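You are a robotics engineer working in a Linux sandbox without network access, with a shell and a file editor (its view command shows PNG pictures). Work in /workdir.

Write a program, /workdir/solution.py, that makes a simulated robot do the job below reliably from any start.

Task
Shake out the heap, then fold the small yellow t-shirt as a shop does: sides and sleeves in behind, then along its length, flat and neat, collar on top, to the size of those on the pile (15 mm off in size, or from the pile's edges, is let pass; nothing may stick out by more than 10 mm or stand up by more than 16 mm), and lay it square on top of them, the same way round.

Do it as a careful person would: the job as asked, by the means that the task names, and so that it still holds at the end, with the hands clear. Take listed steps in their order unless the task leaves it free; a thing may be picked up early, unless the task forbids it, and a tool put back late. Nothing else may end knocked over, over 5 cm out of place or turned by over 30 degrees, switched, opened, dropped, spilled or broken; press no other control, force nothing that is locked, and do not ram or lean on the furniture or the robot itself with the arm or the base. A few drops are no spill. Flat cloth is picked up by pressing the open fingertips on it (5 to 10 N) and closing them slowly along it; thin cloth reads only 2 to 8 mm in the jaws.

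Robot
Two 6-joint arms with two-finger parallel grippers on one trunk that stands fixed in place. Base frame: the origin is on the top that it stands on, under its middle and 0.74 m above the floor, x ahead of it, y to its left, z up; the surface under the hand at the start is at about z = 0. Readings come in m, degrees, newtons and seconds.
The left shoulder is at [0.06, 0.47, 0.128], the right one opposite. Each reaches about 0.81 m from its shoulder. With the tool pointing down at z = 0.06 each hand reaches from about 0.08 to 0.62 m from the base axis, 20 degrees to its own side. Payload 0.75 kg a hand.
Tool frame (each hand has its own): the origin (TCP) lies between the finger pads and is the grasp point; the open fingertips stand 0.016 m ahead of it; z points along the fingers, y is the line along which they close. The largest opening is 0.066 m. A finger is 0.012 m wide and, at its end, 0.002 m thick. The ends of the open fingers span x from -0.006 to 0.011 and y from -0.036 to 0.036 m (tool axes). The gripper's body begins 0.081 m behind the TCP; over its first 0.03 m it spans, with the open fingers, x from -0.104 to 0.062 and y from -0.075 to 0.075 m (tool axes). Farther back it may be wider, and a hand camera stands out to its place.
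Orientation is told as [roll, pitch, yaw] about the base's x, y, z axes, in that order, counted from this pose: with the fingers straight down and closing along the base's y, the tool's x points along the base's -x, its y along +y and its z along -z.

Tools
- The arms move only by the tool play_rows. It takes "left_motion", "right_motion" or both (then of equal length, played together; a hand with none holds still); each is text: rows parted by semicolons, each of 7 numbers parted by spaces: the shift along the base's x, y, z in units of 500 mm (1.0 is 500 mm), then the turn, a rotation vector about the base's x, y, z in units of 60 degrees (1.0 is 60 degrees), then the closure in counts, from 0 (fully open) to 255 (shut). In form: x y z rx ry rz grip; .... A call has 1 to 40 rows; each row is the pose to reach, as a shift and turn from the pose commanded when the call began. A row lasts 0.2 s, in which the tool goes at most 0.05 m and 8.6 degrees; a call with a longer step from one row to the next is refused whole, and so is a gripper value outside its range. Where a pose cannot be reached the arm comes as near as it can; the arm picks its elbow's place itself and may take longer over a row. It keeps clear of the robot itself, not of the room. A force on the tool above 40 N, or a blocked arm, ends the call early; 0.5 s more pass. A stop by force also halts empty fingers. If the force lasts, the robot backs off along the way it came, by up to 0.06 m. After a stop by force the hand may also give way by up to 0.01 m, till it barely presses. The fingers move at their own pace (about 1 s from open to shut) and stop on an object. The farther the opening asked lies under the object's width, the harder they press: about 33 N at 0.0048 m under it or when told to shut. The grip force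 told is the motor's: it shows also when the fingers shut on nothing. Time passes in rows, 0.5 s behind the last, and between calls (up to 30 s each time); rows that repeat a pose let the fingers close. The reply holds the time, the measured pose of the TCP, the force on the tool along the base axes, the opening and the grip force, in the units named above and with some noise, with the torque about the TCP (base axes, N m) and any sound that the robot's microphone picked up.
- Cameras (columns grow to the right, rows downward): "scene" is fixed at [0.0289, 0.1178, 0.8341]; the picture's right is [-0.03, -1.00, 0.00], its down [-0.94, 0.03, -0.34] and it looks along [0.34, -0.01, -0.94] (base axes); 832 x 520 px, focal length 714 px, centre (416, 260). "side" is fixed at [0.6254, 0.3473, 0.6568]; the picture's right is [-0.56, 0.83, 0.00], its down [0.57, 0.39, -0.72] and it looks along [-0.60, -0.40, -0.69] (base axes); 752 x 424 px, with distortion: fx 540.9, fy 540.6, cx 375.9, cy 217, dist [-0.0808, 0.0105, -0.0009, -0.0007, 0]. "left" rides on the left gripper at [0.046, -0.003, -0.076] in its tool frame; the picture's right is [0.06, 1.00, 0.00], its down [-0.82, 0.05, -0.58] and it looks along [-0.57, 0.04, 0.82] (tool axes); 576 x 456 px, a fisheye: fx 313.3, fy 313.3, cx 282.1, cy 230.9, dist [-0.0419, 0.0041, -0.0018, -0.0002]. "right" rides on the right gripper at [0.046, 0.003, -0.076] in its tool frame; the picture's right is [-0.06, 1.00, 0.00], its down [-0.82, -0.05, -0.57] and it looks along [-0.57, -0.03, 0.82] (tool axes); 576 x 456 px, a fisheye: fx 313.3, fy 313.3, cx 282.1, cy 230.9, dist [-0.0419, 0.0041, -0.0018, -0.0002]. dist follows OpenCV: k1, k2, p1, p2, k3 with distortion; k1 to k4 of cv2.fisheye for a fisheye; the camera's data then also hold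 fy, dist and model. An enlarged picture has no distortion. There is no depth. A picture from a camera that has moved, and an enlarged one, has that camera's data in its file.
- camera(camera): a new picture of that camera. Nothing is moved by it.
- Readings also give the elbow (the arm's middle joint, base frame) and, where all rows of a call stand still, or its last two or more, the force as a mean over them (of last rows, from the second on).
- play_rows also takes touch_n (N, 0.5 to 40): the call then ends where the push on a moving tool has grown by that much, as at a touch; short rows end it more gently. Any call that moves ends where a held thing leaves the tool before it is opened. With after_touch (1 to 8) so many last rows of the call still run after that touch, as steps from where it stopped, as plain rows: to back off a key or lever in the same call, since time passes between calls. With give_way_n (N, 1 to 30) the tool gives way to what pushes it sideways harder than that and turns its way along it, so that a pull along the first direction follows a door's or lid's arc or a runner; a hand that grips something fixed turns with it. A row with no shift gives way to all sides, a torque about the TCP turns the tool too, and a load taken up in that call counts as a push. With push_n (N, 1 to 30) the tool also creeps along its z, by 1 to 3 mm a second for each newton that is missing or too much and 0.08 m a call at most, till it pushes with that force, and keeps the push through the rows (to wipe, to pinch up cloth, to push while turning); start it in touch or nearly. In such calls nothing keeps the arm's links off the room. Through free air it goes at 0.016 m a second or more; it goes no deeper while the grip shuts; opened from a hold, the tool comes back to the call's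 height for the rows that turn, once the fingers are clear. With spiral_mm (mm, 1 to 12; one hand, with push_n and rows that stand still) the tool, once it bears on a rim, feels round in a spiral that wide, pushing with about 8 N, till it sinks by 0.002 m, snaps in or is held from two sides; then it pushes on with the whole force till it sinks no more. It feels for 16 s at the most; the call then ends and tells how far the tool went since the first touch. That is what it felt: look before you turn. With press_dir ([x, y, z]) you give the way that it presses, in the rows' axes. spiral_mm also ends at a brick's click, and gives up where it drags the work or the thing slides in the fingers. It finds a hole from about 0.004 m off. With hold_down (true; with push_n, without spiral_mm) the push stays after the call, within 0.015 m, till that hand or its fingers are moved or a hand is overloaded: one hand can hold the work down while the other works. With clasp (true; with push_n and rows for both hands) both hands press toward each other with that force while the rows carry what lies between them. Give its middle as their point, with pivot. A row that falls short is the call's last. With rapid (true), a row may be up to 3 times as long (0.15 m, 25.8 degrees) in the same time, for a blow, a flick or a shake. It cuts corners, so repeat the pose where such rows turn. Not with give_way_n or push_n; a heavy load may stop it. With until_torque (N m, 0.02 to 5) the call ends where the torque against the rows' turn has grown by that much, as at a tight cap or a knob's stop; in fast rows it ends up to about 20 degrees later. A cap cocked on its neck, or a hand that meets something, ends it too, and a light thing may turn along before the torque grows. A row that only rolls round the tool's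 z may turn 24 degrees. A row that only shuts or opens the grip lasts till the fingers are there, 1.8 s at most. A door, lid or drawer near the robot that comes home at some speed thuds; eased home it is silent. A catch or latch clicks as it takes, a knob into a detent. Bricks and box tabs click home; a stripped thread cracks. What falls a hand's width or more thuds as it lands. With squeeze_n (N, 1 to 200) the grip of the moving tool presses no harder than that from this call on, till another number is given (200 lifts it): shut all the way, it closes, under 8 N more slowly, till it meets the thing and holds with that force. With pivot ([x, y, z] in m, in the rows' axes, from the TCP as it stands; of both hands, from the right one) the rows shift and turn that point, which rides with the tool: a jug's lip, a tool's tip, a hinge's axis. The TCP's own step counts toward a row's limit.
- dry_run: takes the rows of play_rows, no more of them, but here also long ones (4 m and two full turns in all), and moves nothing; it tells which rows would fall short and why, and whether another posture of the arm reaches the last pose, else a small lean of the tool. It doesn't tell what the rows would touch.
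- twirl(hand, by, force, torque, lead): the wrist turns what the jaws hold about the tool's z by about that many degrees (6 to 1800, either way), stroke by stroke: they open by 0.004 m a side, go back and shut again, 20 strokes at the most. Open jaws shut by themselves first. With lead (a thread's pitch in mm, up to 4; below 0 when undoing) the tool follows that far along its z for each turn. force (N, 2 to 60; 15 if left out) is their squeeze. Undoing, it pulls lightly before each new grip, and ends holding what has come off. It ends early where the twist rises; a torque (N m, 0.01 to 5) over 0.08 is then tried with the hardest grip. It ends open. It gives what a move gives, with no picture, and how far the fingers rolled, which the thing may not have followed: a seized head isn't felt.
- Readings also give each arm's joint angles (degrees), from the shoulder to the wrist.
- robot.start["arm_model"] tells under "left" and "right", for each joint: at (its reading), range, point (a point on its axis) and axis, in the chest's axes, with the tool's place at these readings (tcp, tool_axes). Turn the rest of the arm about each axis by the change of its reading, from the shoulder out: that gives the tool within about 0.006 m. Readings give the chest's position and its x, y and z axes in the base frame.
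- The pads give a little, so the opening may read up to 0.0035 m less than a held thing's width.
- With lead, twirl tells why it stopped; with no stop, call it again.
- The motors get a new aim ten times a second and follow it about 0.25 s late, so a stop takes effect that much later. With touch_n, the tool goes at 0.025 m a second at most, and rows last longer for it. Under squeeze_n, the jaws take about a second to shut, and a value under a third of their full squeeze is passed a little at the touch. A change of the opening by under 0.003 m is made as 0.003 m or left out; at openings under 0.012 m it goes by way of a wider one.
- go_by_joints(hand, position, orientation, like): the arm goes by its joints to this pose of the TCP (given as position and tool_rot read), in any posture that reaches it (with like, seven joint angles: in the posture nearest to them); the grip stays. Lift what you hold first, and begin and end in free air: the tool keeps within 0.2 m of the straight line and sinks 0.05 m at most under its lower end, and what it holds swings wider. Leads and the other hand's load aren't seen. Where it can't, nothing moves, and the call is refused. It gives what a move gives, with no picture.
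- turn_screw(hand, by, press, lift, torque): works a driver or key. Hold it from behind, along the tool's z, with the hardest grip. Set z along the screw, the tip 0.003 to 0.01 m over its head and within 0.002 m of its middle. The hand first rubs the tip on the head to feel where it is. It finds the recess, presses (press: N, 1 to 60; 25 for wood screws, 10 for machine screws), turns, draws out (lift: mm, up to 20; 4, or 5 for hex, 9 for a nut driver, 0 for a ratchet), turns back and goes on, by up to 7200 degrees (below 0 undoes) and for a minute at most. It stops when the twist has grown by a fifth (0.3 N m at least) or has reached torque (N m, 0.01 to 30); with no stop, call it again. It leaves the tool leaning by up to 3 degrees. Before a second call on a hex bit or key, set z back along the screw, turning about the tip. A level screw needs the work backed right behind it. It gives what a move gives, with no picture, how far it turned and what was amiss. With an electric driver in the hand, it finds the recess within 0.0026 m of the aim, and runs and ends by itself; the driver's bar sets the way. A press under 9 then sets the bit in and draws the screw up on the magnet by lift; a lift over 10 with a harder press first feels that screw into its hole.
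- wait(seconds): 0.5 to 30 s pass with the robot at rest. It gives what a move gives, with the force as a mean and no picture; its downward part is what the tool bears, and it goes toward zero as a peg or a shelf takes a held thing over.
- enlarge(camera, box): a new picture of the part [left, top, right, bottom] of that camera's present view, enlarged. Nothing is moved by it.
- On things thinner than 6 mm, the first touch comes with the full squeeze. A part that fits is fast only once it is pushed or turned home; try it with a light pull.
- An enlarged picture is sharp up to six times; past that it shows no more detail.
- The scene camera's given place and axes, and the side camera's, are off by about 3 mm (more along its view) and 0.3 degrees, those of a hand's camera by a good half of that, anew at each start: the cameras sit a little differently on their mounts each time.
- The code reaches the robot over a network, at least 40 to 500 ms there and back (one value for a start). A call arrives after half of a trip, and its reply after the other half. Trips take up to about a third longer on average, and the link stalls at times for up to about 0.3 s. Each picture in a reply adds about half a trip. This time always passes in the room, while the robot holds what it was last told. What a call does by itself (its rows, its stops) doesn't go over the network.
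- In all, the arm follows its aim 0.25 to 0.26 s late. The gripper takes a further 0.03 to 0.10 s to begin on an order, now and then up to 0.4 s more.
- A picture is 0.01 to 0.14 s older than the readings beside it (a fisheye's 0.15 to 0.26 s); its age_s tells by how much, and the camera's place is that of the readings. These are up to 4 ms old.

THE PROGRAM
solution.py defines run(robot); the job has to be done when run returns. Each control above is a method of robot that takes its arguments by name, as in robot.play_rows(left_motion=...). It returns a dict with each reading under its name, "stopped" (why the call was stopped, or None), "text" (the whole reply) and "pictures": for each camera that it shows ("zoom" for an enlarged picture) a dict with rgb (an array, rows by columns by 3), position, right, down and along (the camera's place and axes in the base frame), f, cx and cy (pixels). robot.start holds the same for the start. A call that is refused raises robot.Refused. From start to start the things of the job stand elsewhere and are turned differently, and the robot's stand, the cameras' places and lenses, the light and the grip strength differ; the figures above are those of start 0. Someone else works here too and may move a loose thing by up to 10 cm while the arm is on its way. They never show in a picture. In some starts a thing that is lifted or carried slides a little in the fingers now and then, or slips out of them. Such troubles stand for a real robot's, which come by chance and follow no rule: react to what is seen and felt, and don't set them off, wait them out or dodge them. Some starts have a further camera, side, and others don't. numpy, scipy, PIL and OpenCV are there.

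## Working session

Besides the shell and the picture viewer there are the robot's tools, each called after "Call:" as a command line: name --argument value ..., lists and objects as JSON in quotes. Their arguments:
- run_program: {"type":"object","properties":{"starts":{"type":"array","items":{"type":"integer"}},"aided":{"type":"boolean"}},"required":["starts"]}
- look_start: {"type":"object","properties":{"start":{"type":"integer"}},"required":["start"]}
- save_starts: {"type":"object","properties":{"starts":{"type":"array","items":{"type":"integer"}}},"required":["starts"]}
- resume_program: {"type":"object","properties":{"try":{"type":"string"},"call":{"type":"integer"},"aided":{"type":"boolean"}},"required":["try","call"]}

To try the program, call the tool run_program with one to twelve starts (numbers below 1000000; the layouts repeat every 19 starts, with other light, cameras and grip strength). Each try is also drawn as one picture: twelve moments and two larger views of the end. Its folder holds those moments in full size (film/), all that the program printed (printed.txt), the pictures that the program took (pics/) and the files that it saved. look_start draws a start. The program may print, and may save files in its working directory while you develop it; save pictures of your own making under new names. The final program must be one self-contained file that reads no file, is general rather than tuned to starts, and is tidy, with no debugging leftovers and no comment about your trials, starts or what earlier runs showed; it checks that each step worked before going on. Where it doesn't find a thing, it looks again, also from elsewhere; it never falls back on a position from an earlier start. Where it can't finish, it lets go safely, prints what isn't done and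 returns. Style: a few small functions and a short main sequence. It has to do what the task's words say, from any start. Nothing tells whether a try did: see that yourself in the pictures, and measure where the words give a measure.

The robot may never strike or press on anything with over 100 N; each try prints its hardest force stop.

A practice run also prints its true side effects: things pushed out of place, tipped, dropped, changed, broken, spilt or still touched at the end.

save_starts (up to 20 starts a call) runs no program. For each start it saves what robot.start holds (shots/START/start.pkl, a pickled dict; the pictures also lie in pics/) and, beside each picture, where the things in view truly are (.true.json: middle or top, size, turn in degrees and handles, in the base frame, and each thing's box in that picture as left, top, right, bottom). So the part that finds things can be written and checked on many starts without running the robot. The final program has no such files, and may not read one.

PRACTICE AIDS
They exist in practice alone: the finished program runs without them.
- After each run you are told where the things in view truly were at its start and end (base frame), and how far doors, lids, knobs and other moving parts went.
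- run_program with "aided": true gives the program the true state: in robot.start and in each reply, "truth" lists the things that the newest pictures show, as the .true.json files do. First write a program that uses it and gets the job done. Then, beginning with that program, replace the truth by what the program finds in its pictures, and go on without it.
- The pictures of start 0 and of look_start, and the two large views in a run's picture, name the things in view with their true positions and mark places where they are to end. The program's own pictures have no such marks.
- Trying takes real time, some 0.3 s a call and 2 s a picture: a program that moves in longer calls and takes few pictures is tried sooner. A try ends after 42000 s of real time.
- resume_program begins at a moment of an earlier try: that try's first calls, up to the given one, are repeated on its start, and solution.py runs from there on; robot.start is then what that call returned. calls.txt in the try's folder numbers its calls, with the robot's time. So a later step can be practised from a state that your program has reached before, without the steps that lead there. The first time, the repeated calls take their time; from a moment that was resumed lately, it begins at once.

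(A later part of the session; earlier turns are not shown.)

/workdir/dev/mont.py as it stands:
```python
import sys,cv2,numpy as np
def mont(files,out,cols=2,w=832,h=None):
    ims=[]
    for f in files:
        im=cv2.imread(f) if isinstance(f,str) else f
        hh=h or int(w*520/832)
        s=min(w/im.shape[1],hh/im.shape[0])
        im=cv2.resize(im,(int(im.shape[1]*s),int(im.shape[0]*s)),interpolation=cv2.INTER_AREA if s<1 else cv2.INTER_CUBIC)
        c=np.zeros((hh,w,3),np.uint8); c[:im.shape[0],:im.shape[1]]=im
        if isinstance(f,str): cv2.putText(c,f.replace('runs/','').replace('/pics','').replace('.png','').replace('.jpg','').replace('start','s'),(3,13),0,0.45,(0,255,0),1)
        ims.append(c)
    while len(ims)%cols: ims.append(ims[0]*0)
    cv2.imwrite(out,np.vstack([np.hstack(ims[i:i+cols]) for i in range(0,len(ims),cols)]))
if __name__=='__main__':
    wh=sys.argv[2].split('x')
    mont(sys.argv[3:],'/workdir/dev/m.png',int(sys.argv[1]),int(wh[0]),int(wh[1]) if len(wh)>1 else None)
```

Call:
run_program --starts '[17,77009,460,480,500,521,542,562,582,603,664,680]' --aided true

```text
start 17: the program ran to its end; ended at 441 s after 191 calls; force stops 0; side effects: none; picture: runs/015_start17/film.png
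truly, at the start (base frame, m): small yellow t-shirt middle [0.326, 0.099, 0.025], its own corners (two of the hem, then the upper outer ends) [[0.35, 0.119, 0.001], [0.359, 0.198, 0.002], [0.384, 0.156, 0.005], [0.29, 0.05, 0.008]], the middle of its top edge [0.43, 0.129, 0.002], 25% lying open; lens fluid bottle middle [0.345, -0.217, 0.037], turned -90.0 degrees; folded green t-shirt middle [0.347, 0.374, 0.03], turned -67.0 degrees; white dropper nozzle middle [0.275, -0.217, 0.014], turned 90.0 degrees; folded orange t-shirt middle [0.349, 0.385, 0.01], turned -70.0 degrees; blue dropper cap middle [0.21, -0.217, 0.01], turned 90.0 degrees; green tray middle [0.515, -0.31, 0.011], turned -90.0 degrees; red cloth middle [0.301, -0.399, 0.017], its own corners [[0.217, -0.335, 0.01], [0.269, -0.381, 0.001], [0.283, -0.527, 0.001], [0.403, -0.385, 0.001]], 29% lying open
truly, at the end (base frame, m): small yellow t-shirt middle [0.327, 0.358, 0.051], its own corners (two of the hem, then the upper outer ends) [[0.32, 0.476, 0.035], [0.385, 0.362, 0.042], [0.448, 0.353, 0.021], [0.352, 0.388, 0.049]], the middle of its top edge [0.397, 0.421, 0.042], 33% lying open; folded green t-shirt middle [0.32, 0.366, 0.03], turned -56.0 degrees; blue dropper cap middle [0.21, -0.217, 0.01], turned 90.0 degrees; white dropper nozzle middle [0.275, -0.217, 0.014], turned 90.0 degrees; folded orange t-shirt middle [0.321, 0.367, 0.01], turned -59.0 degrees; red cloth middle [0.301, -0.399, 0.017], its own corners [[0.217, -0.335, 0.01], [0.269, -0.381, 0.001], [0.283, -0.527, 0.001], [0.403, -0.385, 0.001]], 29% lying open; lens fluid bottle middle [0.345, -0.217, 0.037], turned -90.0 degrees; green tray middle [0.515, -0.31, 0.011], turned -90.0 degrees

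start 77009: the program ran to its end; ended at 304 s after 155 calls; force stops 0; side effects: none; picture: runs/015_start77009/film.png
truly, at the start (base frame, m): small yellow t-shirt middle [0.345, 0.106, 0.023], its own corners (two of the hem, then the upper outer ends) [[0.421, 0.055, 0.002], [0.414, 0.147, 0.014], [0.37, 0.206, 0.01], [0.296, 0.01, 0.001]], the middle of its top edge [0.294, 0.205, 0.013], 24% lying open; lens fluid bottle middle [0.345, -0.217, 0.037], turned -90.0 degrees; white dropper nozzle middle [0.275, -0.217, 0.014], turned 90.0 degrees; blue dropper cap middle [0.21, -0.217, 0.01], turned 90.0 degrees; folded green t-shirt middle [0.373, 0.451, 0.03], turned -103.0 degrees; folded orange t-shirt middle [0.377, 0.454, 0.01], turned -105.0 degrees; green tray middle [0.515, -0.31, 0.011], turned -90.0 degrees; red cloth middle [0.301, -0.399, 0.017], its own corners [[0.217, -0.335, 0.01], [0.269, -0.381, 0.001], [0.283, -0.527, 0.001], [0.403, -0.385, 0.001]], 29% lying open
truly, at the end (base frame, m): small yellow t-shirt middle [0.34, 0.464, 0.055], its own corners (two of the hem, then the upper outer ends) [[0.423, 0.558, 0.034], [0.392, 0.418, 0.042], [0.331, 0.431, 0.046], [0.408, 0.47, 0.042]], the middle of its top edge [0.443, 0.449, 0.042], 32% lying open; folded green t-shirt middle [0.36, 0.462, 0.03], turned -91.0 degrees; blue dropper cap middle [0.21, -0.217, 0.01], turned 90.0 degrees; folded orange t-shirt middle [0.365, 0.459, 0.01], turned -97.0 degrees; white dropper nozzle middle [0.275, -0.217, 0.014], turned 90.0 degrees; red cloth middle [0.301, -0.399, 0.017], its own corners [[0.217, -0.335, 0.01], [0.269, -0.381, 0.001], [0.283, -0.527, 0.001], [0.403, -0.385, 0.001]], 29% lying open; lens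 fluid bottle middle [0.345, -0.217, 0.037], turned -90.0 degrees; green tray middle [0.515, -0.31, 0.011], turned -90.0 degrees; nylon glide ring middle [0.12, -0.645, 0.006], turned 90.0 degrees

start 460: the program ran to its end; ended at 233 s after 124 calls; force stops 0; side effects: none; picture: runs/015_start460/film.png
truly, at the start (base frame, m): small yellow t-shirt middle [0.331, 0.096, 0.023], its own corners (two of the hem, then the upper outer ends) [[0.251, 0.052, 0.002], [0.336, 0.016, 0.015], [0.409, 0.028, 0.01], [0.268, 0.183, 0.001]], the middle of its top edge [0.443, 0.095, 0.013], 24% lying open; lens fluid bottle middle [0.345, -0.217, 0.037], turned -90.0 degrees; folded green t-shirt middle [0.398, 0.424, 0.03], turned -64.0 degrees; white dropper nozzle middle [0.275, -0.217, 0.014], turned 90.0 degrees; folded orange t-shirt middle [0.399, 0.433, 0.01], turned -67.0 degrees; blue dropper cap middle [0.21, -0.217, 0.01], turned 90.0 degrees; green tray middle [0.515, -0.31, 0.011], turned -90.0 degrees; red cloth middle [0.301, -0.399, 0.017], its own corners [[0.217, -0.335, 0.01], [0.269, -0.381, 0.001], [0.283, -0.527, 0.001], [0.404, -0.385, 0.001]], 29% lying open
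truly, at the end (base frame, m): small yellow t-shirt middle [0.38, 0.429, 0.055], its own corners (two of the hem, then the upper outer ends) [[0.375, 0.541, 0.014], [0.466, 0.394, 0.042], [0.411, 0.462, 0.048], [0.446, 0.448, 0.053]], the middle of its top edge [0.469, 0.484, 0.042], 32% lying open; blue dropper cap middle [0.21, -0.217, 0.01], turned 90.0 degrees; folded green t-shirt middle [0.392, 0.43, 0.03], turned -57.0 degrees; white dropper nozzle middle [0.275, -0.217, 0.014], turned 90.0 degrees; folded orange t-shirt middle [0.392, 0.428, 0.01], turned -62.0 degrees; red cloth middle [0.301, -0.399, 0.017], its own corners [[0.217, -0.335, 0.01], [0.269, -0.381, 0.001], [0.283, -0.527, 0.001], [0.404, -0.385, 0.001]], 29% lying open; lens fluid bottle middle [0.345, -0.217, 0.037], turned -90.0 degrees; green tray middle [0.515, -0.31, 0.011], turned -90.0 degrees; nylon glide ring middle [0.12, -0.645, 0.006], turned 90.0 degrees

start 480: the program ran to its end; ended at 376 s after 176 calls; force stops 0; side effects: none; picture: runs/015_start480/film.png
truly, at the start (base frame, m): small yellow t-shirt middle [0.337, 0.094, 0.025], its own corners (two of the hem, then the upper outer ends) [[0.328, 0.125, 0.001], [0.258, 0.164, 0.002], [0.307, 0.17, 0.005], [0.368, 0.042, 0.008]], the middle of its top edge [0.35, 0.202, 0.002], 25% lying open; lens fluid bottle middle [0.345, -0.217, 0.037], turned -90.0 degrees; white dropper nozzle middle [0.275, -0.217, 0.014], turned 90.0 degrees; blue dropper cap middle [0.21, -0.217, 0.01], turned 90.0 degrees; folded green t-shirt middle [0.328, 0.386, 0.03], turned -65.0 degrees; folded orange t-shirt middle [0.33, 0.396, 0.01], turned -68.0 degrees; red cloth middle [0.301, -0.399, 0.017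], its own corners [[0.217, -0.335, 0.01], [0.269, -0.381, 0.001], [0.283, -0.527, 0.001], [0.404, -0.385, 0.001]], 29% lying open; green tray middle [0.515, -0.31, 0.011], turned -90.0 degrees
truly, at the end (base frame, m): small yellow t-shirt middle [0.299, 0.386, 0.055], its own corners (two of the hem, then the upper outer ends) [[0.307, 0.463, 0.046], [0.389, 0.371, 0.046], [0.375, 0.389, 0.046], [0.343, 0.427, 0.042]], the middle of its top edge [0.382, 0.453, 0.042], 33% lying open; blue dropper cap middle [0.21, -0.217, 0.01], turned 90.0 degrees; white dropper nozzle middle [0.275, -0.217, 0.014], turned 90.0 degrees; red cloth middle [0.301, -0.399, 0.017], its own corners [[0.217, -0.335, 0.01], [0.269, -0.381, 0.001], [0.283, -0.527, 0.001], [0.404, -0.385, 0.001]], 29% lying open; lens fluid bottle middle [0.345, -0.217, 0.037], turned -90.0 degrees; folded green t-shirt middle [0.308, 0.386, 0.03], turned -55.0 degrees; folded orange t-shirt middle [0.308, 0.387, 0.01], turned -58.0 degrees; green tray middle [0.515, -0.31, 0.011], turned -90.0 degrees; nylon glide ring middle [0.12, -0.645, 0.006], turned 90.0 degrees

start 500: the program ran to its end; ended at 342 s after 169 calls; force stops 0; side effects: prop pile was pushed out of place; picture: runs/015_start500/film.png
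truly, at the start (base frame, m): small yellow t-shirt middle [0.329, 0.113, 0.023], its own corners (two of the hem, then the upper outer ends) [[0.326, 0.204, 0.002], [0.255, 0.145, 0.014], [0.233, 0.074, 0.01], [0.435, 0.128, 0.001]], the middle of its top edge [0.277, 0.014, 0.013], 24% lying open; lens fluid bottle middle [0.345, -0.217, 0.037], turned -90.0 degrees; white dropper nozzle middle [0.275, -0.217, 0.014], turned 90.0 degrees; folded green t-shirt middle [0.3, 0.453, 0.03], turned -103.0 degrees; blue dropper cap middle [0.21, -0.217, 0.01], turned 90.0 degrees; folded orange t-shirt middle [0.305, 0.457, 0.01], turned -105.0 degrees; green tray middle [0.515, -0.31, 0.011], turned -90.0 degrees; red cloth middle [0.301, -0.399, 0.017], its own corners [[0.217, -0.335, 0.01], [0.269, -0.381, 0.001], [0.283, -0.527, 0.001], [0.403, -0.385, 0.001]], 29% lying open
truly, at the end (base frame, m): small yellow t-shirt middle [0.338, 0.409, 0.051], its own corners (two of the hem, then the upper outer ends) [[0.407, 0.432, 0.044], [0.374, 0.326, 0.051], [0.395, 0.353, 0.047], [0.417, 0.391, 0.045]], the middle of its top edge [0.442, 0.359, 0.037], 34% lying open; folded green t-shirt middle [0.35, 0.413, 0.03], turned -112.0 degrees; blue dropper cap middle [0.21, -0.217, 0.01], turned 90.0 degrees; folded orange t-shirt middle [0.352, 0.406, 0.01], turned -114.0 degrees; white dropper nozzle middle [0.275, -0.217, 0.014], turned 90.0 degrees; red cloth middle [0.301, -0.399, 0.017], its own corners [[0.217, -0.335, 0.01], [0.269, -0.381, 0.001], [0.283, -0.527, 0.001], [0.403, -0.385, 0.001]], 29% lying open; lens fluid bottle middle [0.345, -0.217, 0.037], turned -90.0 degrees; green tray middle [0.515, -0.31, 0.011], turned -90.0 degrees; nylon glide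 ring middle [0.12, -0.645, 0.006], turned 90.0 degrees

start 521: the program ran to its end; ended at 223 s after 126 calls; force stops 0; side effects: none; picture: runs/015_start521/film.png
truly, at the start (base frame, m): small yellow t-shirt middle [0.329, 0.115, 0.025], its own corners (two of the hem, then the upper outer ends) [[0.347, 0.089, 0.001], [0.426, 0.074, 0.002], [0.382, 0.052, 0.005], [0.283, 0.154, 0.008]], the middle of its top edge [0.352, 0.009, 0.002], 25% lying open; lens fluid bottle middle [0.345, -0.217, 0.037], turned -90.0 degrees; white dropper nozzle middle [0.275, -0.217, 0.014], turned 90.0 degrees; blue dropper cap middle [0.21, -0.217, 0.01], turned 90.0 degrees; folded green t-shirt middle [0.417, 0.48, 0.03], turned -89.0 degrees; folded orange t-shirt middle [0.423, 0.485, 0.01], turned -92.0 degrees; green tray middle [0.515, -0.31, 0.011], turned -90.0 degrees; red cloth middle [0.301, -0.399, 0.017], its own corners [[0.217, -0.335, 0.01], [0.269, -0.381, 0.001], [0.283, -0.527, 0.001], [0.404, -0.385, 0.001]], 29% lying open
truly, at the end (base frame, m): small yellow t-shirt middle [0.41, 0.475, 0.053], its own corners (two of the hem, then the upper outer ends) [[0.448, 0.54, 0.042], [0.48, 0.424, 0.045], [0.456, 0.497, 0.042], [0.457, 0.549, 0.042]], the middle of its top edge [0.529, 0.444, 0.029], 33% lying open; blue dropper cap middle [0.21, -0.217, 0.01], turned 90.0 degrees; folded green t-shirt middle [0.412, 0.501, 0.03], turned -85.0 degrees; white dropper nozzle middle [0.275, -0.217, 0.014], turned 90.0 degrees; folded orange t-shirt middle [0.417, 0.497, 0.01], turned -88.0 degrees; lens fluid bottle middle [0.345, -0.217, 0.037], turned -90.0 degrees; red cloth middle [0.301, -0.399, 0.017], its own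 corners [[0.217, -0.335, 0.01], [0.269, -0.381, 0.001], [0.283, -0.527, 0.001], [0.404, -0.385, 0.001]], 29% lying open; green tray middle [0.515, -0.31, 0.011], turned -90.0 degrees; nylon glide ring middle [0.12, -0.645, 0.006], turned 90.0 degrees

start 542: the program ran to its end; ended at 424 s after 175 calls; force stops 1, the hardest at 61 N; side effects: none; picture: runs/015_start542/film.png
truly, at the start (base frame, m): small yellow t-shirt middle [0.345, 0.106, 0.023], its own corners (two of the hem, then the upper outer ends) [[0.421, 0.056, 0.002], [0.414, 0.148, 0.015], [0.369, 0.206, 0.01], [0.296, 0.01, 0.001]], the middle of its top edge [0.294, 0.205, 0.013], 24% lying open; lens fluid bottle middle [0.345, -0.217, 0.037], turned -90.0 degrees; white dropper nozzle middle [0.275, -0.217, 0.014], turned 90.0 degrees; folded green t-shirt middle [0.396, 0.43, 0.03], turned -60.0 degrees; blue dropper cap middle [0.21, -0.217, 0.01], turned 90.0 degrees; folded orange t-shirt middle [0.397, 0.437, 0.01], turned -62.0 degrees; green tray middle [0.515, -0.31, 0.011], turned -90.0 degrees; red cloth middle [0.301, -0.399, 0.017], its own corners [[0.217, -0.335, 0.01], [0.269, -0.381, 0.001], [0.283, -0.527, 0.001], [0.404, -0.385, 0.001]], 29% lying open
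truly, at the end (base frame, m): small yellow t-shirt middle [0.334, 0.035, 0.005], its own corners (two of the hem, then the upper outer ends) [[0.144, 0.192, 0.003], [0.137, -0.086, 0.007], [0.397, -0.161, 0.001], [0.416, 0.233, 0.005]], the middle of its top edge [0.508, 0.028, 0.002], 94% lying open; blue dropper cap middle [0.21, -0.217, 0.01], turned 90.0 degrees; folded green t-shirt middle [0.396, 0.43, 0.03], turned -60.0 degrees; white dropper nozzle middle [0.275, -0.217, 0.014], turned 90.0 degrees; folded orange t-shirt middle [0.397, 0.437, 0.01], turned -62.0 degrees; red cloth middle [0.301, -0.399, 0.017], its own corners [[0.217, -0.335, 0.01], [0.269, -0.381, 0.001], [0.283, -0.527, 0.001], [0.404, -0.385, 0.001]], 29% lying open; lens fluid bottle middle [0.345, -0.217, 0.037], turned -90.0 degrees; green tray middle [0.515, -0.31, 0.011], turned -90.0 degrees

start 562: the program ran to its end; ended at 327 s after 134 calls; force stops 0; side effects: none; picture: runs/015_start562/film.png
truly, at the start (base frame, m): small yellow t-shirt middle [0.342, 0.114, 0.025], its own corners (two of the hem, then the upper outer ends) [[0.325, 0.087, 0.001], [0.343, 0.009, 0.002], [0.305, 0.041, 0.005], [0.359, 0.172, 0.008]], the middle of its top edge [0.253, 0.052, 0.002], 25% lying open; lens fluid bottle middle [0.345, -0.217, 0.037], turned -90.0 degrees; white dropper nozzle middle [0.275, -0.217, 0.014], turned 90.0 degrees; blue dropper cap middle [0.21, -0.217, 0.01], turned 90.0 degrees; folded green t-shirt middle [0.331, 0.452, 0.03], turned -101.0 degrees; green tray middle [0.515, -0.31, 0.011], turned -90.0 degrees; folded orange t-shirt middle [0.336, 0.456, 0.01], turned -104.0 degrees; red cloth middle [0.301, -0.399, 0.017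], its own corners [[0.217, -0.335, 0.01], [0.269, -0.381, 0.001], [0.283, -0.527, 0.001], [0.404, -0.385, 0.001]], 29% lying open
truly, at the end (base frame, m): small yellow t-shirt middle [0.347, 0.01, 0.01], its own corners (two of the hem, then the upper outer ends) [[0.15, 0.089, 0.002], [0.174, 0.05, 0.008], [0.454, -0.021, 0.001], [0.428, 0.008, 0.001]], the middle of its top edge [0.52, -0.018, 0.002], 54% lying open; folded green t-shirt middle [0.331, 0.452, 0.03], turned -101.0 degrees; folded orange t-shirt middle [0.336, 0.456, 0.01], turned -104.0 degrees; blue dropper cap middle [0.21, -0.217, 0.01], turned 90.0 degrees; white dropper nozzle middle [0.275, -0.217, 0.014], turned 90.0 degrees; red cloth middle [0.301, -0.399, 0.017], its own corners [[0.217, -0.335, 0.01], [0.269, -0.381, 0.001], [0.283, -0.527, 0.001], [0.404, -0.385, 0.001]], 29% lying open; lens fluid bottle middle [0.345, -0.217, 0.037], turned -90.0 degrees; green tray middle [0.515, -0.31, 0.011], turned -90.0 degrees; nylon glide ring middle [0.12, -0.645, 0.006], turned 90.0 degrees

start 582: the program ran to its end; ended at 239 s after 132 calls; force stops 0; side effects: prop pile was pushed out of place; picture: runs/015_start582/film.png
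truly, at the start (base frame, m): small yellow t-shirt middle [0.329, 0.098, 0.023], its own corners (two of the hem, then the upper outer ends) [[0.239, 0.079, 0.002], [0.31, 0.019, 0.014], [0.383, 0.01, 0.01], [0.294, 0.199, 0.001]], the middle of its top edge [0.435, 0.064, 0.013], 24% lying open; lens fluid bottle middle [0.345, -0.217, 0.037], turned -90.0 degrees; white dropper nozzle middle [0.275, -0.217, 0.014], turned 90.0 degrees; blue dropper cap middle [0.21, -0.217, 0.01], turned 90.0 degrees; folded green t-shirt middle [0.322, 0.454, 0.03], turned -95.0 degrees; folded orange t-shirt middle [0.327, 0.458, 0.01], turned -97.0 degrees; green tray middle [0.515, -0.31, 0.011], turned -90.0 degrees; red cloth middle [0.301, -0.399, 0.017], its own corners [[0.217, -0.335, 0.01], [0.269, -0.381, 0.001], [0.283, -0.527, 0.001], [0.404, -0.385, 0.001]], 29% lying open
truly, at the end (base frame, m): small yellow t-shirt middle [0.287, 0.46, 0.044], its own corners (two of the hem, then the upper outer ends) [[0.319, 0.59, 0.038], [0.356, 0.425, 0.044], [0.398, 0.41, 0.002], [0.268, 0.583, 0.002]], the middle of its top edge [0.379, 0.454, 0.025], 36% lying open; blue dropper cap middle [0.21, -0.217, 0.01], turned 90.0 degrees; white dropper nozzle middle [0.275, -0.217, 0.014], turned 90.0 degrees; red cloth middle [0.301, -0.399, 0.017], its own corners [[0.217, -0.335, 0.01], [0.269, -0.381, 0.001], [0.283, -0.527, 0.001], [0.404, -0.385, 0.001]], 29% lying open; lens fluid bottle middle [0.345, -0.217, 0.037], turned -90.0 degrees; folded green t-shirt middle [0.269, 0.489, 0.03], turned -81.0 degrees; folded orange t-shirt middle [0.275, 0.49, 0.01], turned -83.0 degrees; green tray middle [0.515, -0.31, 0.011], turned -90.0 degrees; nylon glide ring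 middle [0.12, -0.645, 0.006], turned 90.0 degrees

start 603: the program ran to its end; ended at 533 s after 258 calls; force stops 0; side effects: none; picture: runs/015_start603/film.png
truly, at the start (base frame, m): small yellow t-shirt middle [0.326, 0.101, 0.023], its own corners (two of the hem, then the upper outer ends) [[0.237, 0.119, 0.002], [0.278, 0.036, 0.014], [0.341, -0.001, 0.01], [0.335, 0.208, 0.001]], the middle of its top edge [0.411, 0.028, 0.013], 24% lying open; lens fluid bottle middle [0.345, -0.217, 0.037], turned -90.0 degrees; white dropper nozzle middle [0.275, -0.217, 0.014], turned 90.0 degrees; blue dropper cap middle [0.21, -0.217, 0.01], turned 90.0 degrees; folded green t-shirt middle [0.318, 0.465, 0.03], turned -102.0 degrees; folded orange t-shirt middle [0.322, 0.469, 0.01], turned -105.0 degrees; green tray middle [0.515, -0.31, 0.011], turned -90.0 degrees; red cloth middle [0.301, -0.399, 0.017], its own corners [[0.217, -0.335, 0.01], [0.269, -0.381, 0.001], [0.283, -0.527, 0.001], [0.403, -0.385, 0.001]], 29% lying open
truly, at the end (base frame, m): small yellow t-shirt middle [0.349, 0.453, 0.058], its own corners (two of the hem, then the upper outer ends) [[0.394, 0.486, 0.046], [0.382, 0.398, 0.042], [0.402, 0.416, 0.049], [0.393, 0.448, 0.063]], the middle of its top edge [0.469, 0.457, 0.038], 32% lying open; folded green t-shirt middle [0.344, 0.46, 0.03], turned -97.0 degrees; folded orange t-shirt middle [0.349, 0.462, 0.01], turned -98.0 degrees; blue dropper cap middle [0.21, -0.217, 0.01], turned 90.0 degrees; white dropper nozzle middle [0.275, -0.217, 0.014], turned 90.0 degrees; red cloth middle [0.301, -0.399, 0.017], its own corners [[0.217, -0.335, 0.01], [0.269, -0.381, 0.001], [0.283, -0.527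, 0.001], [0.403, -0.385, 0.001]], 29% lying open; lens fluid bottle middle [0.345, -0.217, 0.037], turned -90.0 degrees; green tray middle [0.515, -0.31, 0.011], turned -90.0 degrees; nylon glide ring middle [0.12, -0.645, 0.006], turned 90.0 degrees

start 664: the program ran to its end; ended at 167 s after 81 calls; force stops 0; side effects: none; picture: runs/015_start664/film.png
truly, at the start (base frame, m): small yellow t-shirt middle [0.342, 0.097, 0.025], its own corners (two of the hem, then the upper outer ends) [[0.32, 0.119, 0.001], [0.24, 0.121, 0.002], [0.28, 0.15, 0.005], [0.394, 0.065, 0.008]], the middle of its top edge [0.303, 0.197, 0.002], 25% lying open; lens fluid bottle middle [0.345, -0.217, 0.037], turned -90.0 degrees; folded green t-shirt middle [0.339, 0.39, 0.03], turned -105.0 degrees; white dropper nozzle middle [0.275, -0.217, 0.014], turned 90.0 degrees; blue dropper cap middle [0.21, -0.217, 0.01], turned 90.0 degrees; folded orange t-shirt middle [0.343, 0.393, 0.01], turned -107.0 degrees; green tray middle [0.515, -0.31, 0.011], turned -90.0 degrees; red cloth middle [0.301, -0.399, 0.017], its own corners [[0.217, -0.335, 0.01], [0.269, -0.381, 0.001], [0.283, -0.527, 0.001], [0.404, -0.385, 0.001]], 29% lying open
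truly, at the end (base frame, m): small yellow t-shirt middle [0.302, 0.011, 0.009], its own corners (two of the hem, then the upper outer ends) [[0.084, 0.053, 0.002], [0.13, -0.054, 0.002], [0.458, -0.095, 0.015], [0.368, 0.043, 0.001]], the middle of its top edge [0.468, 0.054, 0.002], 58% lying open; folded green t-shirt middle [0.339, 0.39, 0.03], turned -105.0 degrees; blue dropper cap middle [0.21, -0.217, 0.01], turned 90.0 degrees; folded orange t-shirt middle [0.343, 0.393, 0.01], turned -107.0 degrees; white dropper nozzle middle [0.275, -0.217, 0.014], turned 90.0 degrees; lens fluid bottle middle [0.345, -0.217, 0.037], turned -90.0 degrees; red cloth middle [0.301, -0.399, 0.017], its own corners [[0.217, -0.335, 0.01], [0.269, -0.381, 0.001], [0.283, -0.527, 0.001], [0.404, -0.385, 0.001]], 29% lying open; green tray middle [0.515, -0.31, 0.011], turned -90.0 degrees; nylon glide ring middle [0.12, -0.645, 0.006], turned 90.0 degrees

start 680: the program ran to its end; ended at 368 s after 179 calls; force stops 0; side effects: none; picture: runs/015_start680/film.png
truly, at the start (base frame, m): small yellow t-shirt middle [0.338, 0.114, 0.023], its own corners (two of the hem, then the upper outer ends) [[0.414, 0.165, 0.002], [0.327, 0.194, 0.014], [0.255, 0.176, 0.01], [0.407, 0.032, 0.001]], the middle of its top edge [0.227, 0.106, 0.013], 24% lying open; lens fluid bottle middle [0.345, -0.217, 0.037], turned -90.0 degrees; folded green t-shirt middle [0.385, 0.462, 0.03], turned -105.0 degrees; white dropper nozzle middle [0.275, -0.217, 0.014], turned 90.0 degrees; blue dropper cap middle [0.21, -0.217, 0.01], turned 90.0 degrees; folded orange t-shirt middle [0.389, 0.466, 0.01], turned -107.0 degrees; green tray middle [0.515, -0.31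, 0.011], turned -90.0 degrees; red cloth middle [0.301, -0.399, 0.017], its own corners [[0.217, -0.335, 0.01], [0.269, -0.381, 0.001], [0.283, -0.527, 0.001], [0.404, -0.385, 0.001]], 29% lying open
truly, at the end (base frame, m): small yellow t-shirt middle [0.374, 0.473, 0.053], its own corners (two of the hem, then the upper outer ends) [[0.448, 0.531, 0.044], [0.43, 0.384, 0.03], [0.447, 0.46, 0.043], [0.417, 0.45, 0.051]], the middle of its top edge [0.479, 0.46, 0.039], 32% lying open; folded green t-shirt middle [0.38, 0.484, 0.03], turned -97.0 degrees; blue dropper cap middle [0.21, -0.217, 0.01], turned 90.0 degrees; folded orange t-shirt middle [0.384, 0.478, 0.01], turned -103.0 degrees; white dropper nozzle middle [0.275, -0.217, 0.014], turned 90.0 degrees; red cloth middle [0.301, -0.399, 0.017], its own corners [[0.217, -0.335, 0.01], [0.269, -0.381, 0.001], [0.283, -0.527, 0.001], [0.404, -0.385, 0.001]], 29% lying open; lens fluid bottle middle [0.345, -0.217, 0.037], turned -90.0 degrees; green tray middle [0.515, -0.31, 0.011], turned -90.0 degrees; nylon glide ring middle [0.12, -0.645, 0.006], turned 90.0 degrees
```

```bash
cd /workdir
for d in runs/015_start*; do echo "== $d"; grep -E '!!|MISHAP' $d/log.txt | cut -c1-330; done; python3 dev/mont.py 3 533x333 runs/015_start*/pack_scene*.jpg
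```

```text
== runs/015_start17
== runs/015_start460
== runs/015_start480
   MISHAP the pile is not to be found
== runs/015_start500
== runs/015_start521
== runs/015_start542
#51 125.8s/1385 lift_hem/pinch | l [160,172,3] e[11,25,122] F[1,-1,-1] w28.3 | r [160,-24,3] e[9,-21,118] F[2,5,1] w27.8 !! stops so far: 1, the hardest at 61 N stopped in row 14 (left hand): the force on the tool passed its limit at 61 N (the readings are from after the stop) (hand on the other arm); the commanded pose is now t
   MISHAP stopped in row 14 (left hand): the force on the tool passed its limit at 61 N (the readings are from after the stop) (hand on the other arm); the commanded pose is now the measured one
#52 127.2s/1386 shake_out/let_go | l [171,198,125] e[-1,0,0] F[2,-2,0] w50.3 | r [168,-46,121] e[-1,0,0] F[2,6,1] w49.8 !! stops so far: 1, the hardest at 61 N
#53 130.8s/1388 shake_out/park | l [280,470,200] e[-5,-3,3] F[-4,-1,-3] w50.3 | r [200,-300,200] e[-3,2,9] F[3,4,2] w49.8 !! stops so far: 1, the hardest at 61 N
#54 131.9s/1389 shake_out/park/jump | l [280,470,200] e[-2,0,-2] F[-2,0,1] w50.3 !! stops so far: 1, the hardest at 61 N
#55 133.0s/1389 shake_out/park/jump | r [200,-300,200] e[-1,-1,0] F[0,0,4] w49.8 !! stops so far: 1, the hardest at 61 N
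#58 139.7s/1400 lift_hem/pinch | l [160,172,3] e[1,1,0] F[0,-1,4] w28.3 | r [183,-65,3] e[0,-1,1] F[1,1,9] w27.8 !! stops so far: 1, the hardest at 61 N
#61 146.9s/1515 shake_out/lift_hem/pinch | l [160,172,3] e[3,-1,-1] F[2,-3,8] w4.0 | r [183,-65,3] e[0,0,0] F[-1,-2,9] w3.0 !! stops so far: 1, the hardest at 61 N
#62 150.9s/1561 lift_hem | l [509,160,320] e[7,-2,-22] F[9,-6,3] w3.5 | r [548,-75,320] e[6,4,-25] F[12,10,6] w2.7 !! stops so far: 1, the hardest at 61 N
#64 155.5s/1606 lift_hem | l [173,160,8] e[0,2,-1] F[0,-1,4] w3.5 | r [212,-75,8] e[1,-2,-1] F[0,1,3] w2.7 !! stops so far: 1, the hardest at 61 N
#65 156.8s/1624 shake_out/lift_hem/let_go | l [173,160,8] e[0,2,-3] F[0,1,2] w24.5 | r [212,-75,8] e[4,-1,-1] F[0,4,10] w24.0 !! stops so far: 1, the hardest at 61 N
#66 158.3s/1646 lift_hem | l [141,160,20] e[-2,7,-11] F[0,0,-5] w24.5 | r [180,-75,20] e[1,-6,-13] F[0,0,-3] w24.5 !! stops so far: 1, the hardest at 61 N
#67 162.2s/1658 lift_hem/park | l [280,470,200] e[-3,-1,-6] F[-3,-1,-4] w24.5 | r [200,-300,200] e[1,2,-4] F[3,4,1] w24.8 !! stops so far: 1, the hardest at 61 N
#68 163.2s/1658 shake_out/lift_hem/park/jump | l [280,470,200] e[-3,-1,-5] F[-4,0,-4] w24.5 !! stops so far: 1, the hardest at 61 N
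#69 164.3s/1659 shake_out/lift_hem/park/jump | r [200,-300,200] e[1,1,-4] F[2,4,2] w24.8 !! stops so far: 1, the hardest at 61 N
#72 170.8s/1671 lift_hem/pinch | l [146,158,3] e[0,1,0] F[1,0,3] w27.5 | r [186,-82,3] e[0,-1,2] F[0,-2,11] w27.8 !! stops so far: 1, the hardest at 61 N
#75 178.0s/1768 shake_out/lift_hem/pinch | l [146,158,3] e[3,1,0] F[2,0,9] w3.0 | r [186,-82,3] e[-1,0,2] F[-2,-2,8] w3.0 !! stops so far: 1, the hardest at 61 N
#76 182.5s/1818 lift_hem | l [503,170,380] e[5,-4,-22] F[1,-1,-3] w3.0 | r [534,-71,380] e[5,5,-25] F[0,1,-3] w3.0 !! stops so far: 1, the hardest at 61 N
#78 187.6s/1870 lift_hem | l [167,170,8] e[0,1,-1] F[0,-2,2] w3.0 | r [198,-71,8] e[1,-2,1] F[1,1,4] w2.7 !! stops so far: 1, the hardest at 61 N
#79 189.0s/1882 shake_out/lift_hem/let_go | l [167,170,8] e[0,2,-2] F[1,1,2] w25.0 | r [198,-71,8] e[1,-2,0] F[0,2,2] w24.8 !! stops so far: 1, the hardest at 61 N
#80 190.5s/1894 lift_hem | l [135,170,20] e[-2,7,-10] F[0,0,-4] w25.0 | r [166,-71,20] e[-1,-7,-13] F[0,0,-4] w24.8 !! stops so far: 1, the hardest at 61 N
#81 194.4s/1905 lift_hem/park | l [280,470,200] e[-3,-1,-6] F[-4,-1,-4] w25.0 | r [200,-300,200] e[1,1,-2] F[4,4,2] w24.8 !! stops so far: 1, the hardest at 61 N
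#82 195.5s/1905 shake_out/lift_hem/park/jump | l [280,470,200] e[-2,-1,-5] F[-3,0,-4] w25.0 !! stops so far: 1, the hardest at 61 N
#83 196.6s/1906 shake_out/lift_hem/park/jump | r [200,-300,200] e[1,0,-2] F[2,2,2] w24.8 !! stops so far: 1, the hardest at 61 N
#86 204.3s/1917 trail/pinch | l [139,178,3] e[1,0,0] F[2,-1,4] w40.0 !! stops so far: 1, the hardest at 61 N
#87 206.3s/1938 shake_out/trail/pinch | l [139,178,3] e[2,-1,0] F[1,-2,8] w3.0 !! stops so far: 1, the hardest at 61 N
#88 212.1s/1995 shake_out/trail | l [270,30,580] e[3,-8,-16] F[0,2,-5] w2.7 !! stops so far: 1, the hardest at 61 N
#89 213.9s/2013 shake_out/trail | l [270,30,580] e[6,-9,-18] F[2,-3,2] w2.7 !! stops so far: 1, the hardest at 61 N
#90 221.9s/2109 shake_out/trail | l [600,220,20] e[-5,0,-9] F[-7,3,0] w2.5 !! stops so far: 1, the hardest at 61 N
#93 226.4s/2163 spread/pinch | r [317,-71,3] e[1,-1,0] F[1,1,6] w40.0 !! stops so far: 1, the hardest at 61 N
#94 228.5s/2188 shake_out/spread/pinch | r [317,-71,3] e[6,-4,0] F[1,-4,9] w3.0 !! stops so far: 1, the hardest at 61 N
#95 230.5s/2216 spread | l [456,255,200] e[4,0,-15] F[8,-5,3] w2.5 | r [303,-121,200] e[0,1,-15] F[0,0,-3] w2.7 !! stops so far: 1, the hardest at 61 N
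#96 233.1s/2247 spread | l [300,267,440] e[6,-4,-9] F[2,0,-3] w2.5 | r [300,-148,440] e[2,7,-12] F[0,1,-3] w2.7 !! stops so far: 1, the hardest at 61 N
#97 234.9s/2277 spread | l [300,267,440] e[3,-3,-6] F[5,-3,7] w2.5 | r [300,-148,440] e[1,7,-8] F[-1,1,-3] w2.7 !! stops so far: 1, the hardest at 61 N
#98 240.8s/2368 spread | l [540,267,12] e[-7,1,-7] F[-10,4,2] w2.5 | r [540,-148,12] e[-4,-1,-7] F[-11,-7,0] w2.7 !! stops so far: 1, the hardest at 61 N
#99 242.5s/2396 shake_out/spread/let_go | l [540,267,12] e[-4,1,-7] F[-1,1,2] w40.5 | r [540,-148,12] e[-3,-1,-7] F[-10,-8,0] w39.8 !! stops so far: 1, the hardest at 61 N
#100 246.6s/2419 spread/park | l [280,470,200] e[2,-1,-3] F[5,0,2] w40.5 | r [200,-300,200] e[2,2,-2] F[2,2,1] w39.8 !! stops so far: 1, the hardest at 61 N
#101 247.7s/2419 shake_out/spread/park/jump | l [280,470,200] e[1,0,-3] F[6,0,2] w40.5 !! stops so far: 1, the hardest at 61 N
#102 248.7s/2420 shake_out/spread/park/jump | r [200,-300,200] e[1,1,-3] F[3,4,3] w39.8 !! stops so far: 1, the hardest at 61 N
#105 255.8s/2436 spread/pinch | l [272,184,3] e[0,1,0] F[1,-1,4] w40.5 | r [538,-149,3] e[-3,-1,-2] F[-7,-5,7] w39.5 !! stops so far: 1, the hardest at 61 N
#106 257.8s/2468 shake_out/spread/pinch | l [272,184,3] e[3,2,-1] F[2,0,10] w3.0 | r [538,-149,3] e[-3,-1,-2] F[-13,-9,7] w3.5 !! stops so far: 1, the hardest at 61 N
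#107 259.9s/2503 spread | l [284,235,200] e[-1,1,-13] F[1,-1,-4] w3.0 | r [421,-157,200] e[-1,0,-20] F[3,2,-2] w3.5 !! stops so far: 1, the hardest at 61 N
#108 262.4s/2543 spread | l [300,267,440] e[4,-5,-10] F[2,-2,0] w3.0 | r [300,-148,440] e[2,5,-14] F[0,1,-3] w3.2 !! stops so far: 1, the hardest at 61 N
#109 264.3s/2571 spread | l [300,267,440] e[2,-4,-7] F[2,-2,2] w3.0 | r [300,-148,440] e[2,6,-10] F[0,-2,-6] w3.2 !! stops so far: 1, the hardest at 61 N
#110 270.2s/2670 spread | l [540,267,12] e[-6,3,-7] F[-9,3,1] w3.0 | r [540,-148,12] e[-3,-2,-9] F[-12,-8,-1] w3.2 !! stops so far: 1, the hardest at 61 N
#111 271.6s/2697 shake_out/spread/let_go | l [540,267,12] e[-5,2,-7] F[-8,3,0] w40.0 | r [540,-148,12] e[-3,-2,-9] F[-4,-4,0] w40.3 !! stops so far: 1, the hardest at 61 N
#112 275.8s/2717 spread/park | l [280,470,200] e[2,-1,-4] F[4,0,2] w40.0 | r [200,-300,200] e[2,1,-4] F[4,3,1] w40.3 !! stops so far: 1, the hardest at 61 N
#113 276.9s/2718 shake_out/spread/park/jump | l [280,470,200] e[1,-1,-4] F[4,0,0] w40.0 !! stops so far: 1, the hardest at 61 N
#114 277.9s/2719 shake_out/spread/park/jump | r [200,-300,200] e[1,0,-4] F[2,4,0] w40.3 !! stops so far: 1, the hardest at 61 N
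#117 284.3s/2732 lift_hem/pinch | l [270,174,3] e[0,1,0] F[1,-1,6] w28.0 | r [289,-74,3] e[0,0,1] F[0,0,9] w28.5 !! stops so far: 1, the hardest at 61 N
#120 291.5s/2851 shake_out/lift_hem/pinch | l [270,174,3] e[1,-1,0] F[0,-1,8] w3.5 | r [289,-74,3] e[0,0,1] F[-1,0,8] w2.5 !! stops so far: 1, the hardest at 61 N
#121 295.3s/2895 lift_hem | l [513,172,320] e[6,-2,-22] F[8,-5,1] w3.0 | r [511,-77,320] e[6,3,-24] F[9,8,4] w2.5 !! stops so far: 1, the hardest at 61 N
#123 300.1s/2949 lift_hem | l [177,172,8] e[1,1,-1] F[1,0,4] w3.0 | r [175,-77,8] e[0,-1,-2] F[1,1,3] w2.5 !! stops so far: 1, the hardest at 61 N
#124 301.6s/2968 shake_out/lift_hem/let_go | l [177,172,8] e[1,1,-1] F[0,0,3] w25.0 | r [175,-77,8] e[3,-2,-2] F[2,1,9] w24.8 !! stops so far: 1, the hardest at 61 N
#125 303.1s/2984 lift_hem | l [145,172,20] e[-2,7,-11] F[0,-1,-5] w25.0 | r [143,-77,20] e[-1,-6,-13] F[0,2,0] w25.5 !! stops so far: 1, the hardest at 61 N
#126 307.0s/2996 lift_hem/park | l [280,470,200] e[-3,0,-5] F[-4,-1,-4] w25.0 | r [200,-300,200] e[0,1,-4] F[2,4,1] w25.5 !! stops so far: 1, the hardest at 61 N
#127 308.1s/2997 shake_out/lift_hem/park/jump | l [280,470,200] e[-3,0,-5] F[-4,0,-4] w25.0 !! stops so far: 1, the hardest at 61 N
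#128 309.1s/2998 shake_out/lift_hem/park/jump | r [200,-300,200] e[0,0,-4] F[2,3,-1] w25.5 !! stops so far: 1, the hardest at 61 N
#131 316.9s/3007 trail/pinch | l [137,179,3] e[0,1,0] F[0,-2,3] w40.0 !! stops so far: 1, the hardest at 61 N
#132 319.0s/3024 shake_out/trail/pinch | l [137,179,3] e[3,-3,-1] F[4,-4,9] w2.5 !! stops so far: 1, the hardest at 61 N
#133 324.6s/3074 shake_out/trail | l [270,30,580] e[3,-8,-18] F[-2,1,-3] w2.2 !! stops so far: 1, the hardest at 61 N
#134 326.5s/3090 shake_out/trail | l [270,30,580] e[3,-9,-15] F[3,-6,7] w2.2 !! stops so far: 1, the hardest at 61 N
#135 334.6s/3166 shake_out/trail | l [600,220,20] e[-4,1,-8] F[-2,1,2] w2.2 !! stops so far: 1, the hardest at 61 N
#138 339.2s/3229 spread/pinch | r [296,-89,3] e[0,-2,0] F[1,0,5] w40.5 !! stops so far: 1, the hardest at 61 N
#139 341.2s/3264 shake_out/spread/pinch | r [296,-89,3] e[6,-4,0] F[1,-1,8] w3.2 !! stops so far: 1, the hardest at 61 N
#140 343.6s/3302 spread | l [453,255,200] e[1,-1,-16] F[10,-6,1] w2.2 | r [295,-129,200] e[0,0,-15] F[2,2,-3] w3.0 !! stops so far: 1, the hardest at 61 N
#141 346.3s/3337 spread | l [300,267,440] e[4,-4,-11] F[1,0,-1] w2.2 | r [300,-148,440] e[2,5,-11] F[1,2,2] w3.0 !! stops so far: 1, the hardest at 61 N
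#142 348.2s/3358 spread | l [300,267,440] e[3,-3,-7] F[2,-1,1] w2.2 | r [300,-148,440] e[3,6,-8] F[3,7,6] w3.0 !! stops so far: 1, the hardest at 61 N
#143 354.1s/3415 spread | l [540,267,12] e[-7,1,-7] F[-8,4,3] w2.2 | r [540,-148,12] e[-4,-2,-6] F[-12,-7,0] w3.0 !! stops so far: 1, the hardest at 61 N
#144 355.7s/3435 shake_out/spread/let_go | l [540,267,12] e[-5,2,-8] F[-5,2,3] w40.3 | r [540,-148,12] e[-3,-2,-6] F[1,1,1] w40.0 !! stops so far: 1, the hardest at 61 N
#145 359.8s/3450 spread/park | l [280,470,200] e[2,0,-4] F[5,0,3] w40.3 | r [200,-300,200] e[3,1,-1] F[3,3,2] w40.0 !! stops so far: 1, the hardest at 61 N
#146 360.8s/3451 shake_out/spread/park/jump | l [280,470,200] e[0,0,-4] F[3,0,0] w40.3 !! stops so far: 1, the hardest at 61 N
#147 361.8s/3451 shake_out/spread/park/jump | r [200,-300,200] e[1,0,-3] F[4,3,1] w40.0 !! stops so far: 1, the hardest at 61 N
#150 369.4s/3461 spread/pinch | l [255,170,3] e[0,1,0] F[0,0,5] w40.3 | r [538,-147,3] e[-3,-1,-2] F[-14,-8,7] w39.0 !! stops so far: 1, the hardest at 61 N
#151 371.4s/3477 shake_out/spread/pinch | l [255,170,3] e[3,1,-1] F[2,0,10] w3.0 | r [538,-147,3] e[-3,-1,-2] F[-7,-4,8] w2.7 !! stops so far: 1, the hardest at 61 N
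#152 373.5s/3498 spread | l [274,230,200] e[-3,0,-13] F[0,-1,-4] w3.0 | r [422,-158,200] e[1,0,-21] F[0,0,-3] w2.5 !! stops so far: 1, the hardest at 61 N
#153 376.0s/3524 spread | l [300,267,440] e[3,-4,-12] F[0,0,-5] w3.0 | r [300,-148,440] e[2,4,-12] F[3,4,6] w2.5 !! stops so far: 1, the hardest at 61 N
#154 378.1s/3546 spread | l [300,267,440] e[4,-5,-7] F[6,-4,8] w3.0 | r [300,-148,440] e[3,5,-10] F[-1,-1,-6] w2.5 !! stops so far: 1, the hardest at 61 N
#155 384.1s/3596 spread | l [540,267,12] e[-6,2,-8] F[-9,4,1] w3.0 | r [540,-148,12] e[-4,-2,-9] F[-11,-8,-1] w2.5 !! stops so far: 1, the hardest at 61 N
#156 385.5s/3611 shake_out/spread/let_go | l [540,267,12] e[-4,3,-8] F[-6,2,1] w40.0 | r [540,-148,12] e[-4,-2,-10] F[-12,-7,0] w40.5 !! stops so far: 1, the hardest at 61 N
#157 389.6s/3621 spread/park | l [280,470,200] e[1,-1,-5] F[5,-1,2] w40.0 | r [200,-300,200] e[2,1,-4] F[4,4,2] w40.5 !! stops so far: 1, the hardest at 61 N
#158 390.7s/3621 shake_out/spread/park/jump | l [280,470,200] e[-1,0,-5] F[1,0,-2] w40.0 !! stops so far: 1, the hardest at 61 N
#159 391.7s/3622 shake_out/spread/park/jump | r [200,-300,200] e[1,0,-4] F[2,2,0] w40.5 !! stops so far: 1, the hardest at 61 N
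#162 398.2s/3630 lift_hem/pinch | l [273,174,3] e[0,2,0] F[0,0,5] w28.0 | r [292,-76,3] e[1,0,1] F[0,1,9] w27.5 !! stops so far: 1, the hardest at 61 N
#165 405.4s/3683 shake_out/lift_hem/pinch | l [273,174,3] e[1,0,0] F[3,-1,8] w3.5 | r [292,-76,3] e[-1,1,1] F[0,0,9] w3.0 !! stops so far: 1, the hardest at 61 N
#166 409.1s/3710 lift_hem | l [510,173,320] e[7,-1,-18] F[12,-8,6] w3.0 | r [513,-78,320] e[5,3,-24] F[4,2,-1] w2.5 !! stops so far: 1, the hardest at 61 N
#168 413.7s/3741 lift_hem | l [174,173,8] e[1,2,0] F[0,-1,4] w3.0 | r [177,-78,8] e[1,-1,-1] F[0,1,4] w2.5 !! stops so far: 1, the hardest at 61 N
#169 415.0s/3748 shake_out/lift_hem/let_go | l [174,173,8] e[0,2,-1] F[1,1,2] w25.0 | r [177,-78,8] e[1,-2,-3] F[0,-1,2] w25.5 !! stops so far: 1, the hardest at 61 N
#170 416.4s/3754 lift_hem | l [142,173,20] e[-1,8,-9] F[0,0,-5] w25.0 | r [145,-78,20] e[0,-7,-14] F[0,2,-6] w25.5 !! stops so far: 1, the hardest at 61 N
#171 420.3s/3762 lift_hem/park | l [280,470,200] e[-3,0,-5] F[-3,0,-4] w25.0 | r [200,-300,200] e[1,1,-3] F[3,3,2] w25.5 !! stops so far: 1, the hardest at 61 N
#172 421.3s/3763 shake_out/lift_hem/park/jump | l [280,470,200] e[-2,1,-5] F[-4,1,-4] w25.0 !! stops so far: 1, the hardest at 61 N
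#173 422.4s/3763 shake_out/lift_hem/park/jump | r [200,-300,200] e[1,1,-3] F[3,4,2] w25.5 !! stops so far: 1, the hardest at 61 N
   MISHAP the shirt would not lie flat
== runs/015_start562
   MISHAP the fingers caught no cloth
   MISHAP the sides are not folded in evenly
== runs/015_start582
#40 93.6s/1094 lift_hem | l [511,170,320] e[-188,7,-247] F[0,0,0] w0.0 | r [509,-78,320] e[-185,10,-254] F[2,4,1] w2.3 !! stopped in row 3 (left hand): the held thing left the tool; the commanded pose is now the measured one
   MISHAP stopped in row 3 (left hand): the held thing left the tool; the commanded pose is now the measured one
   MISHAP the pile is not to be found
== runs/015_start603
== runs/015_start664
   MISHAP the sides are not folded in evenly
== runs/015_start680
== runs/015_start77009
```

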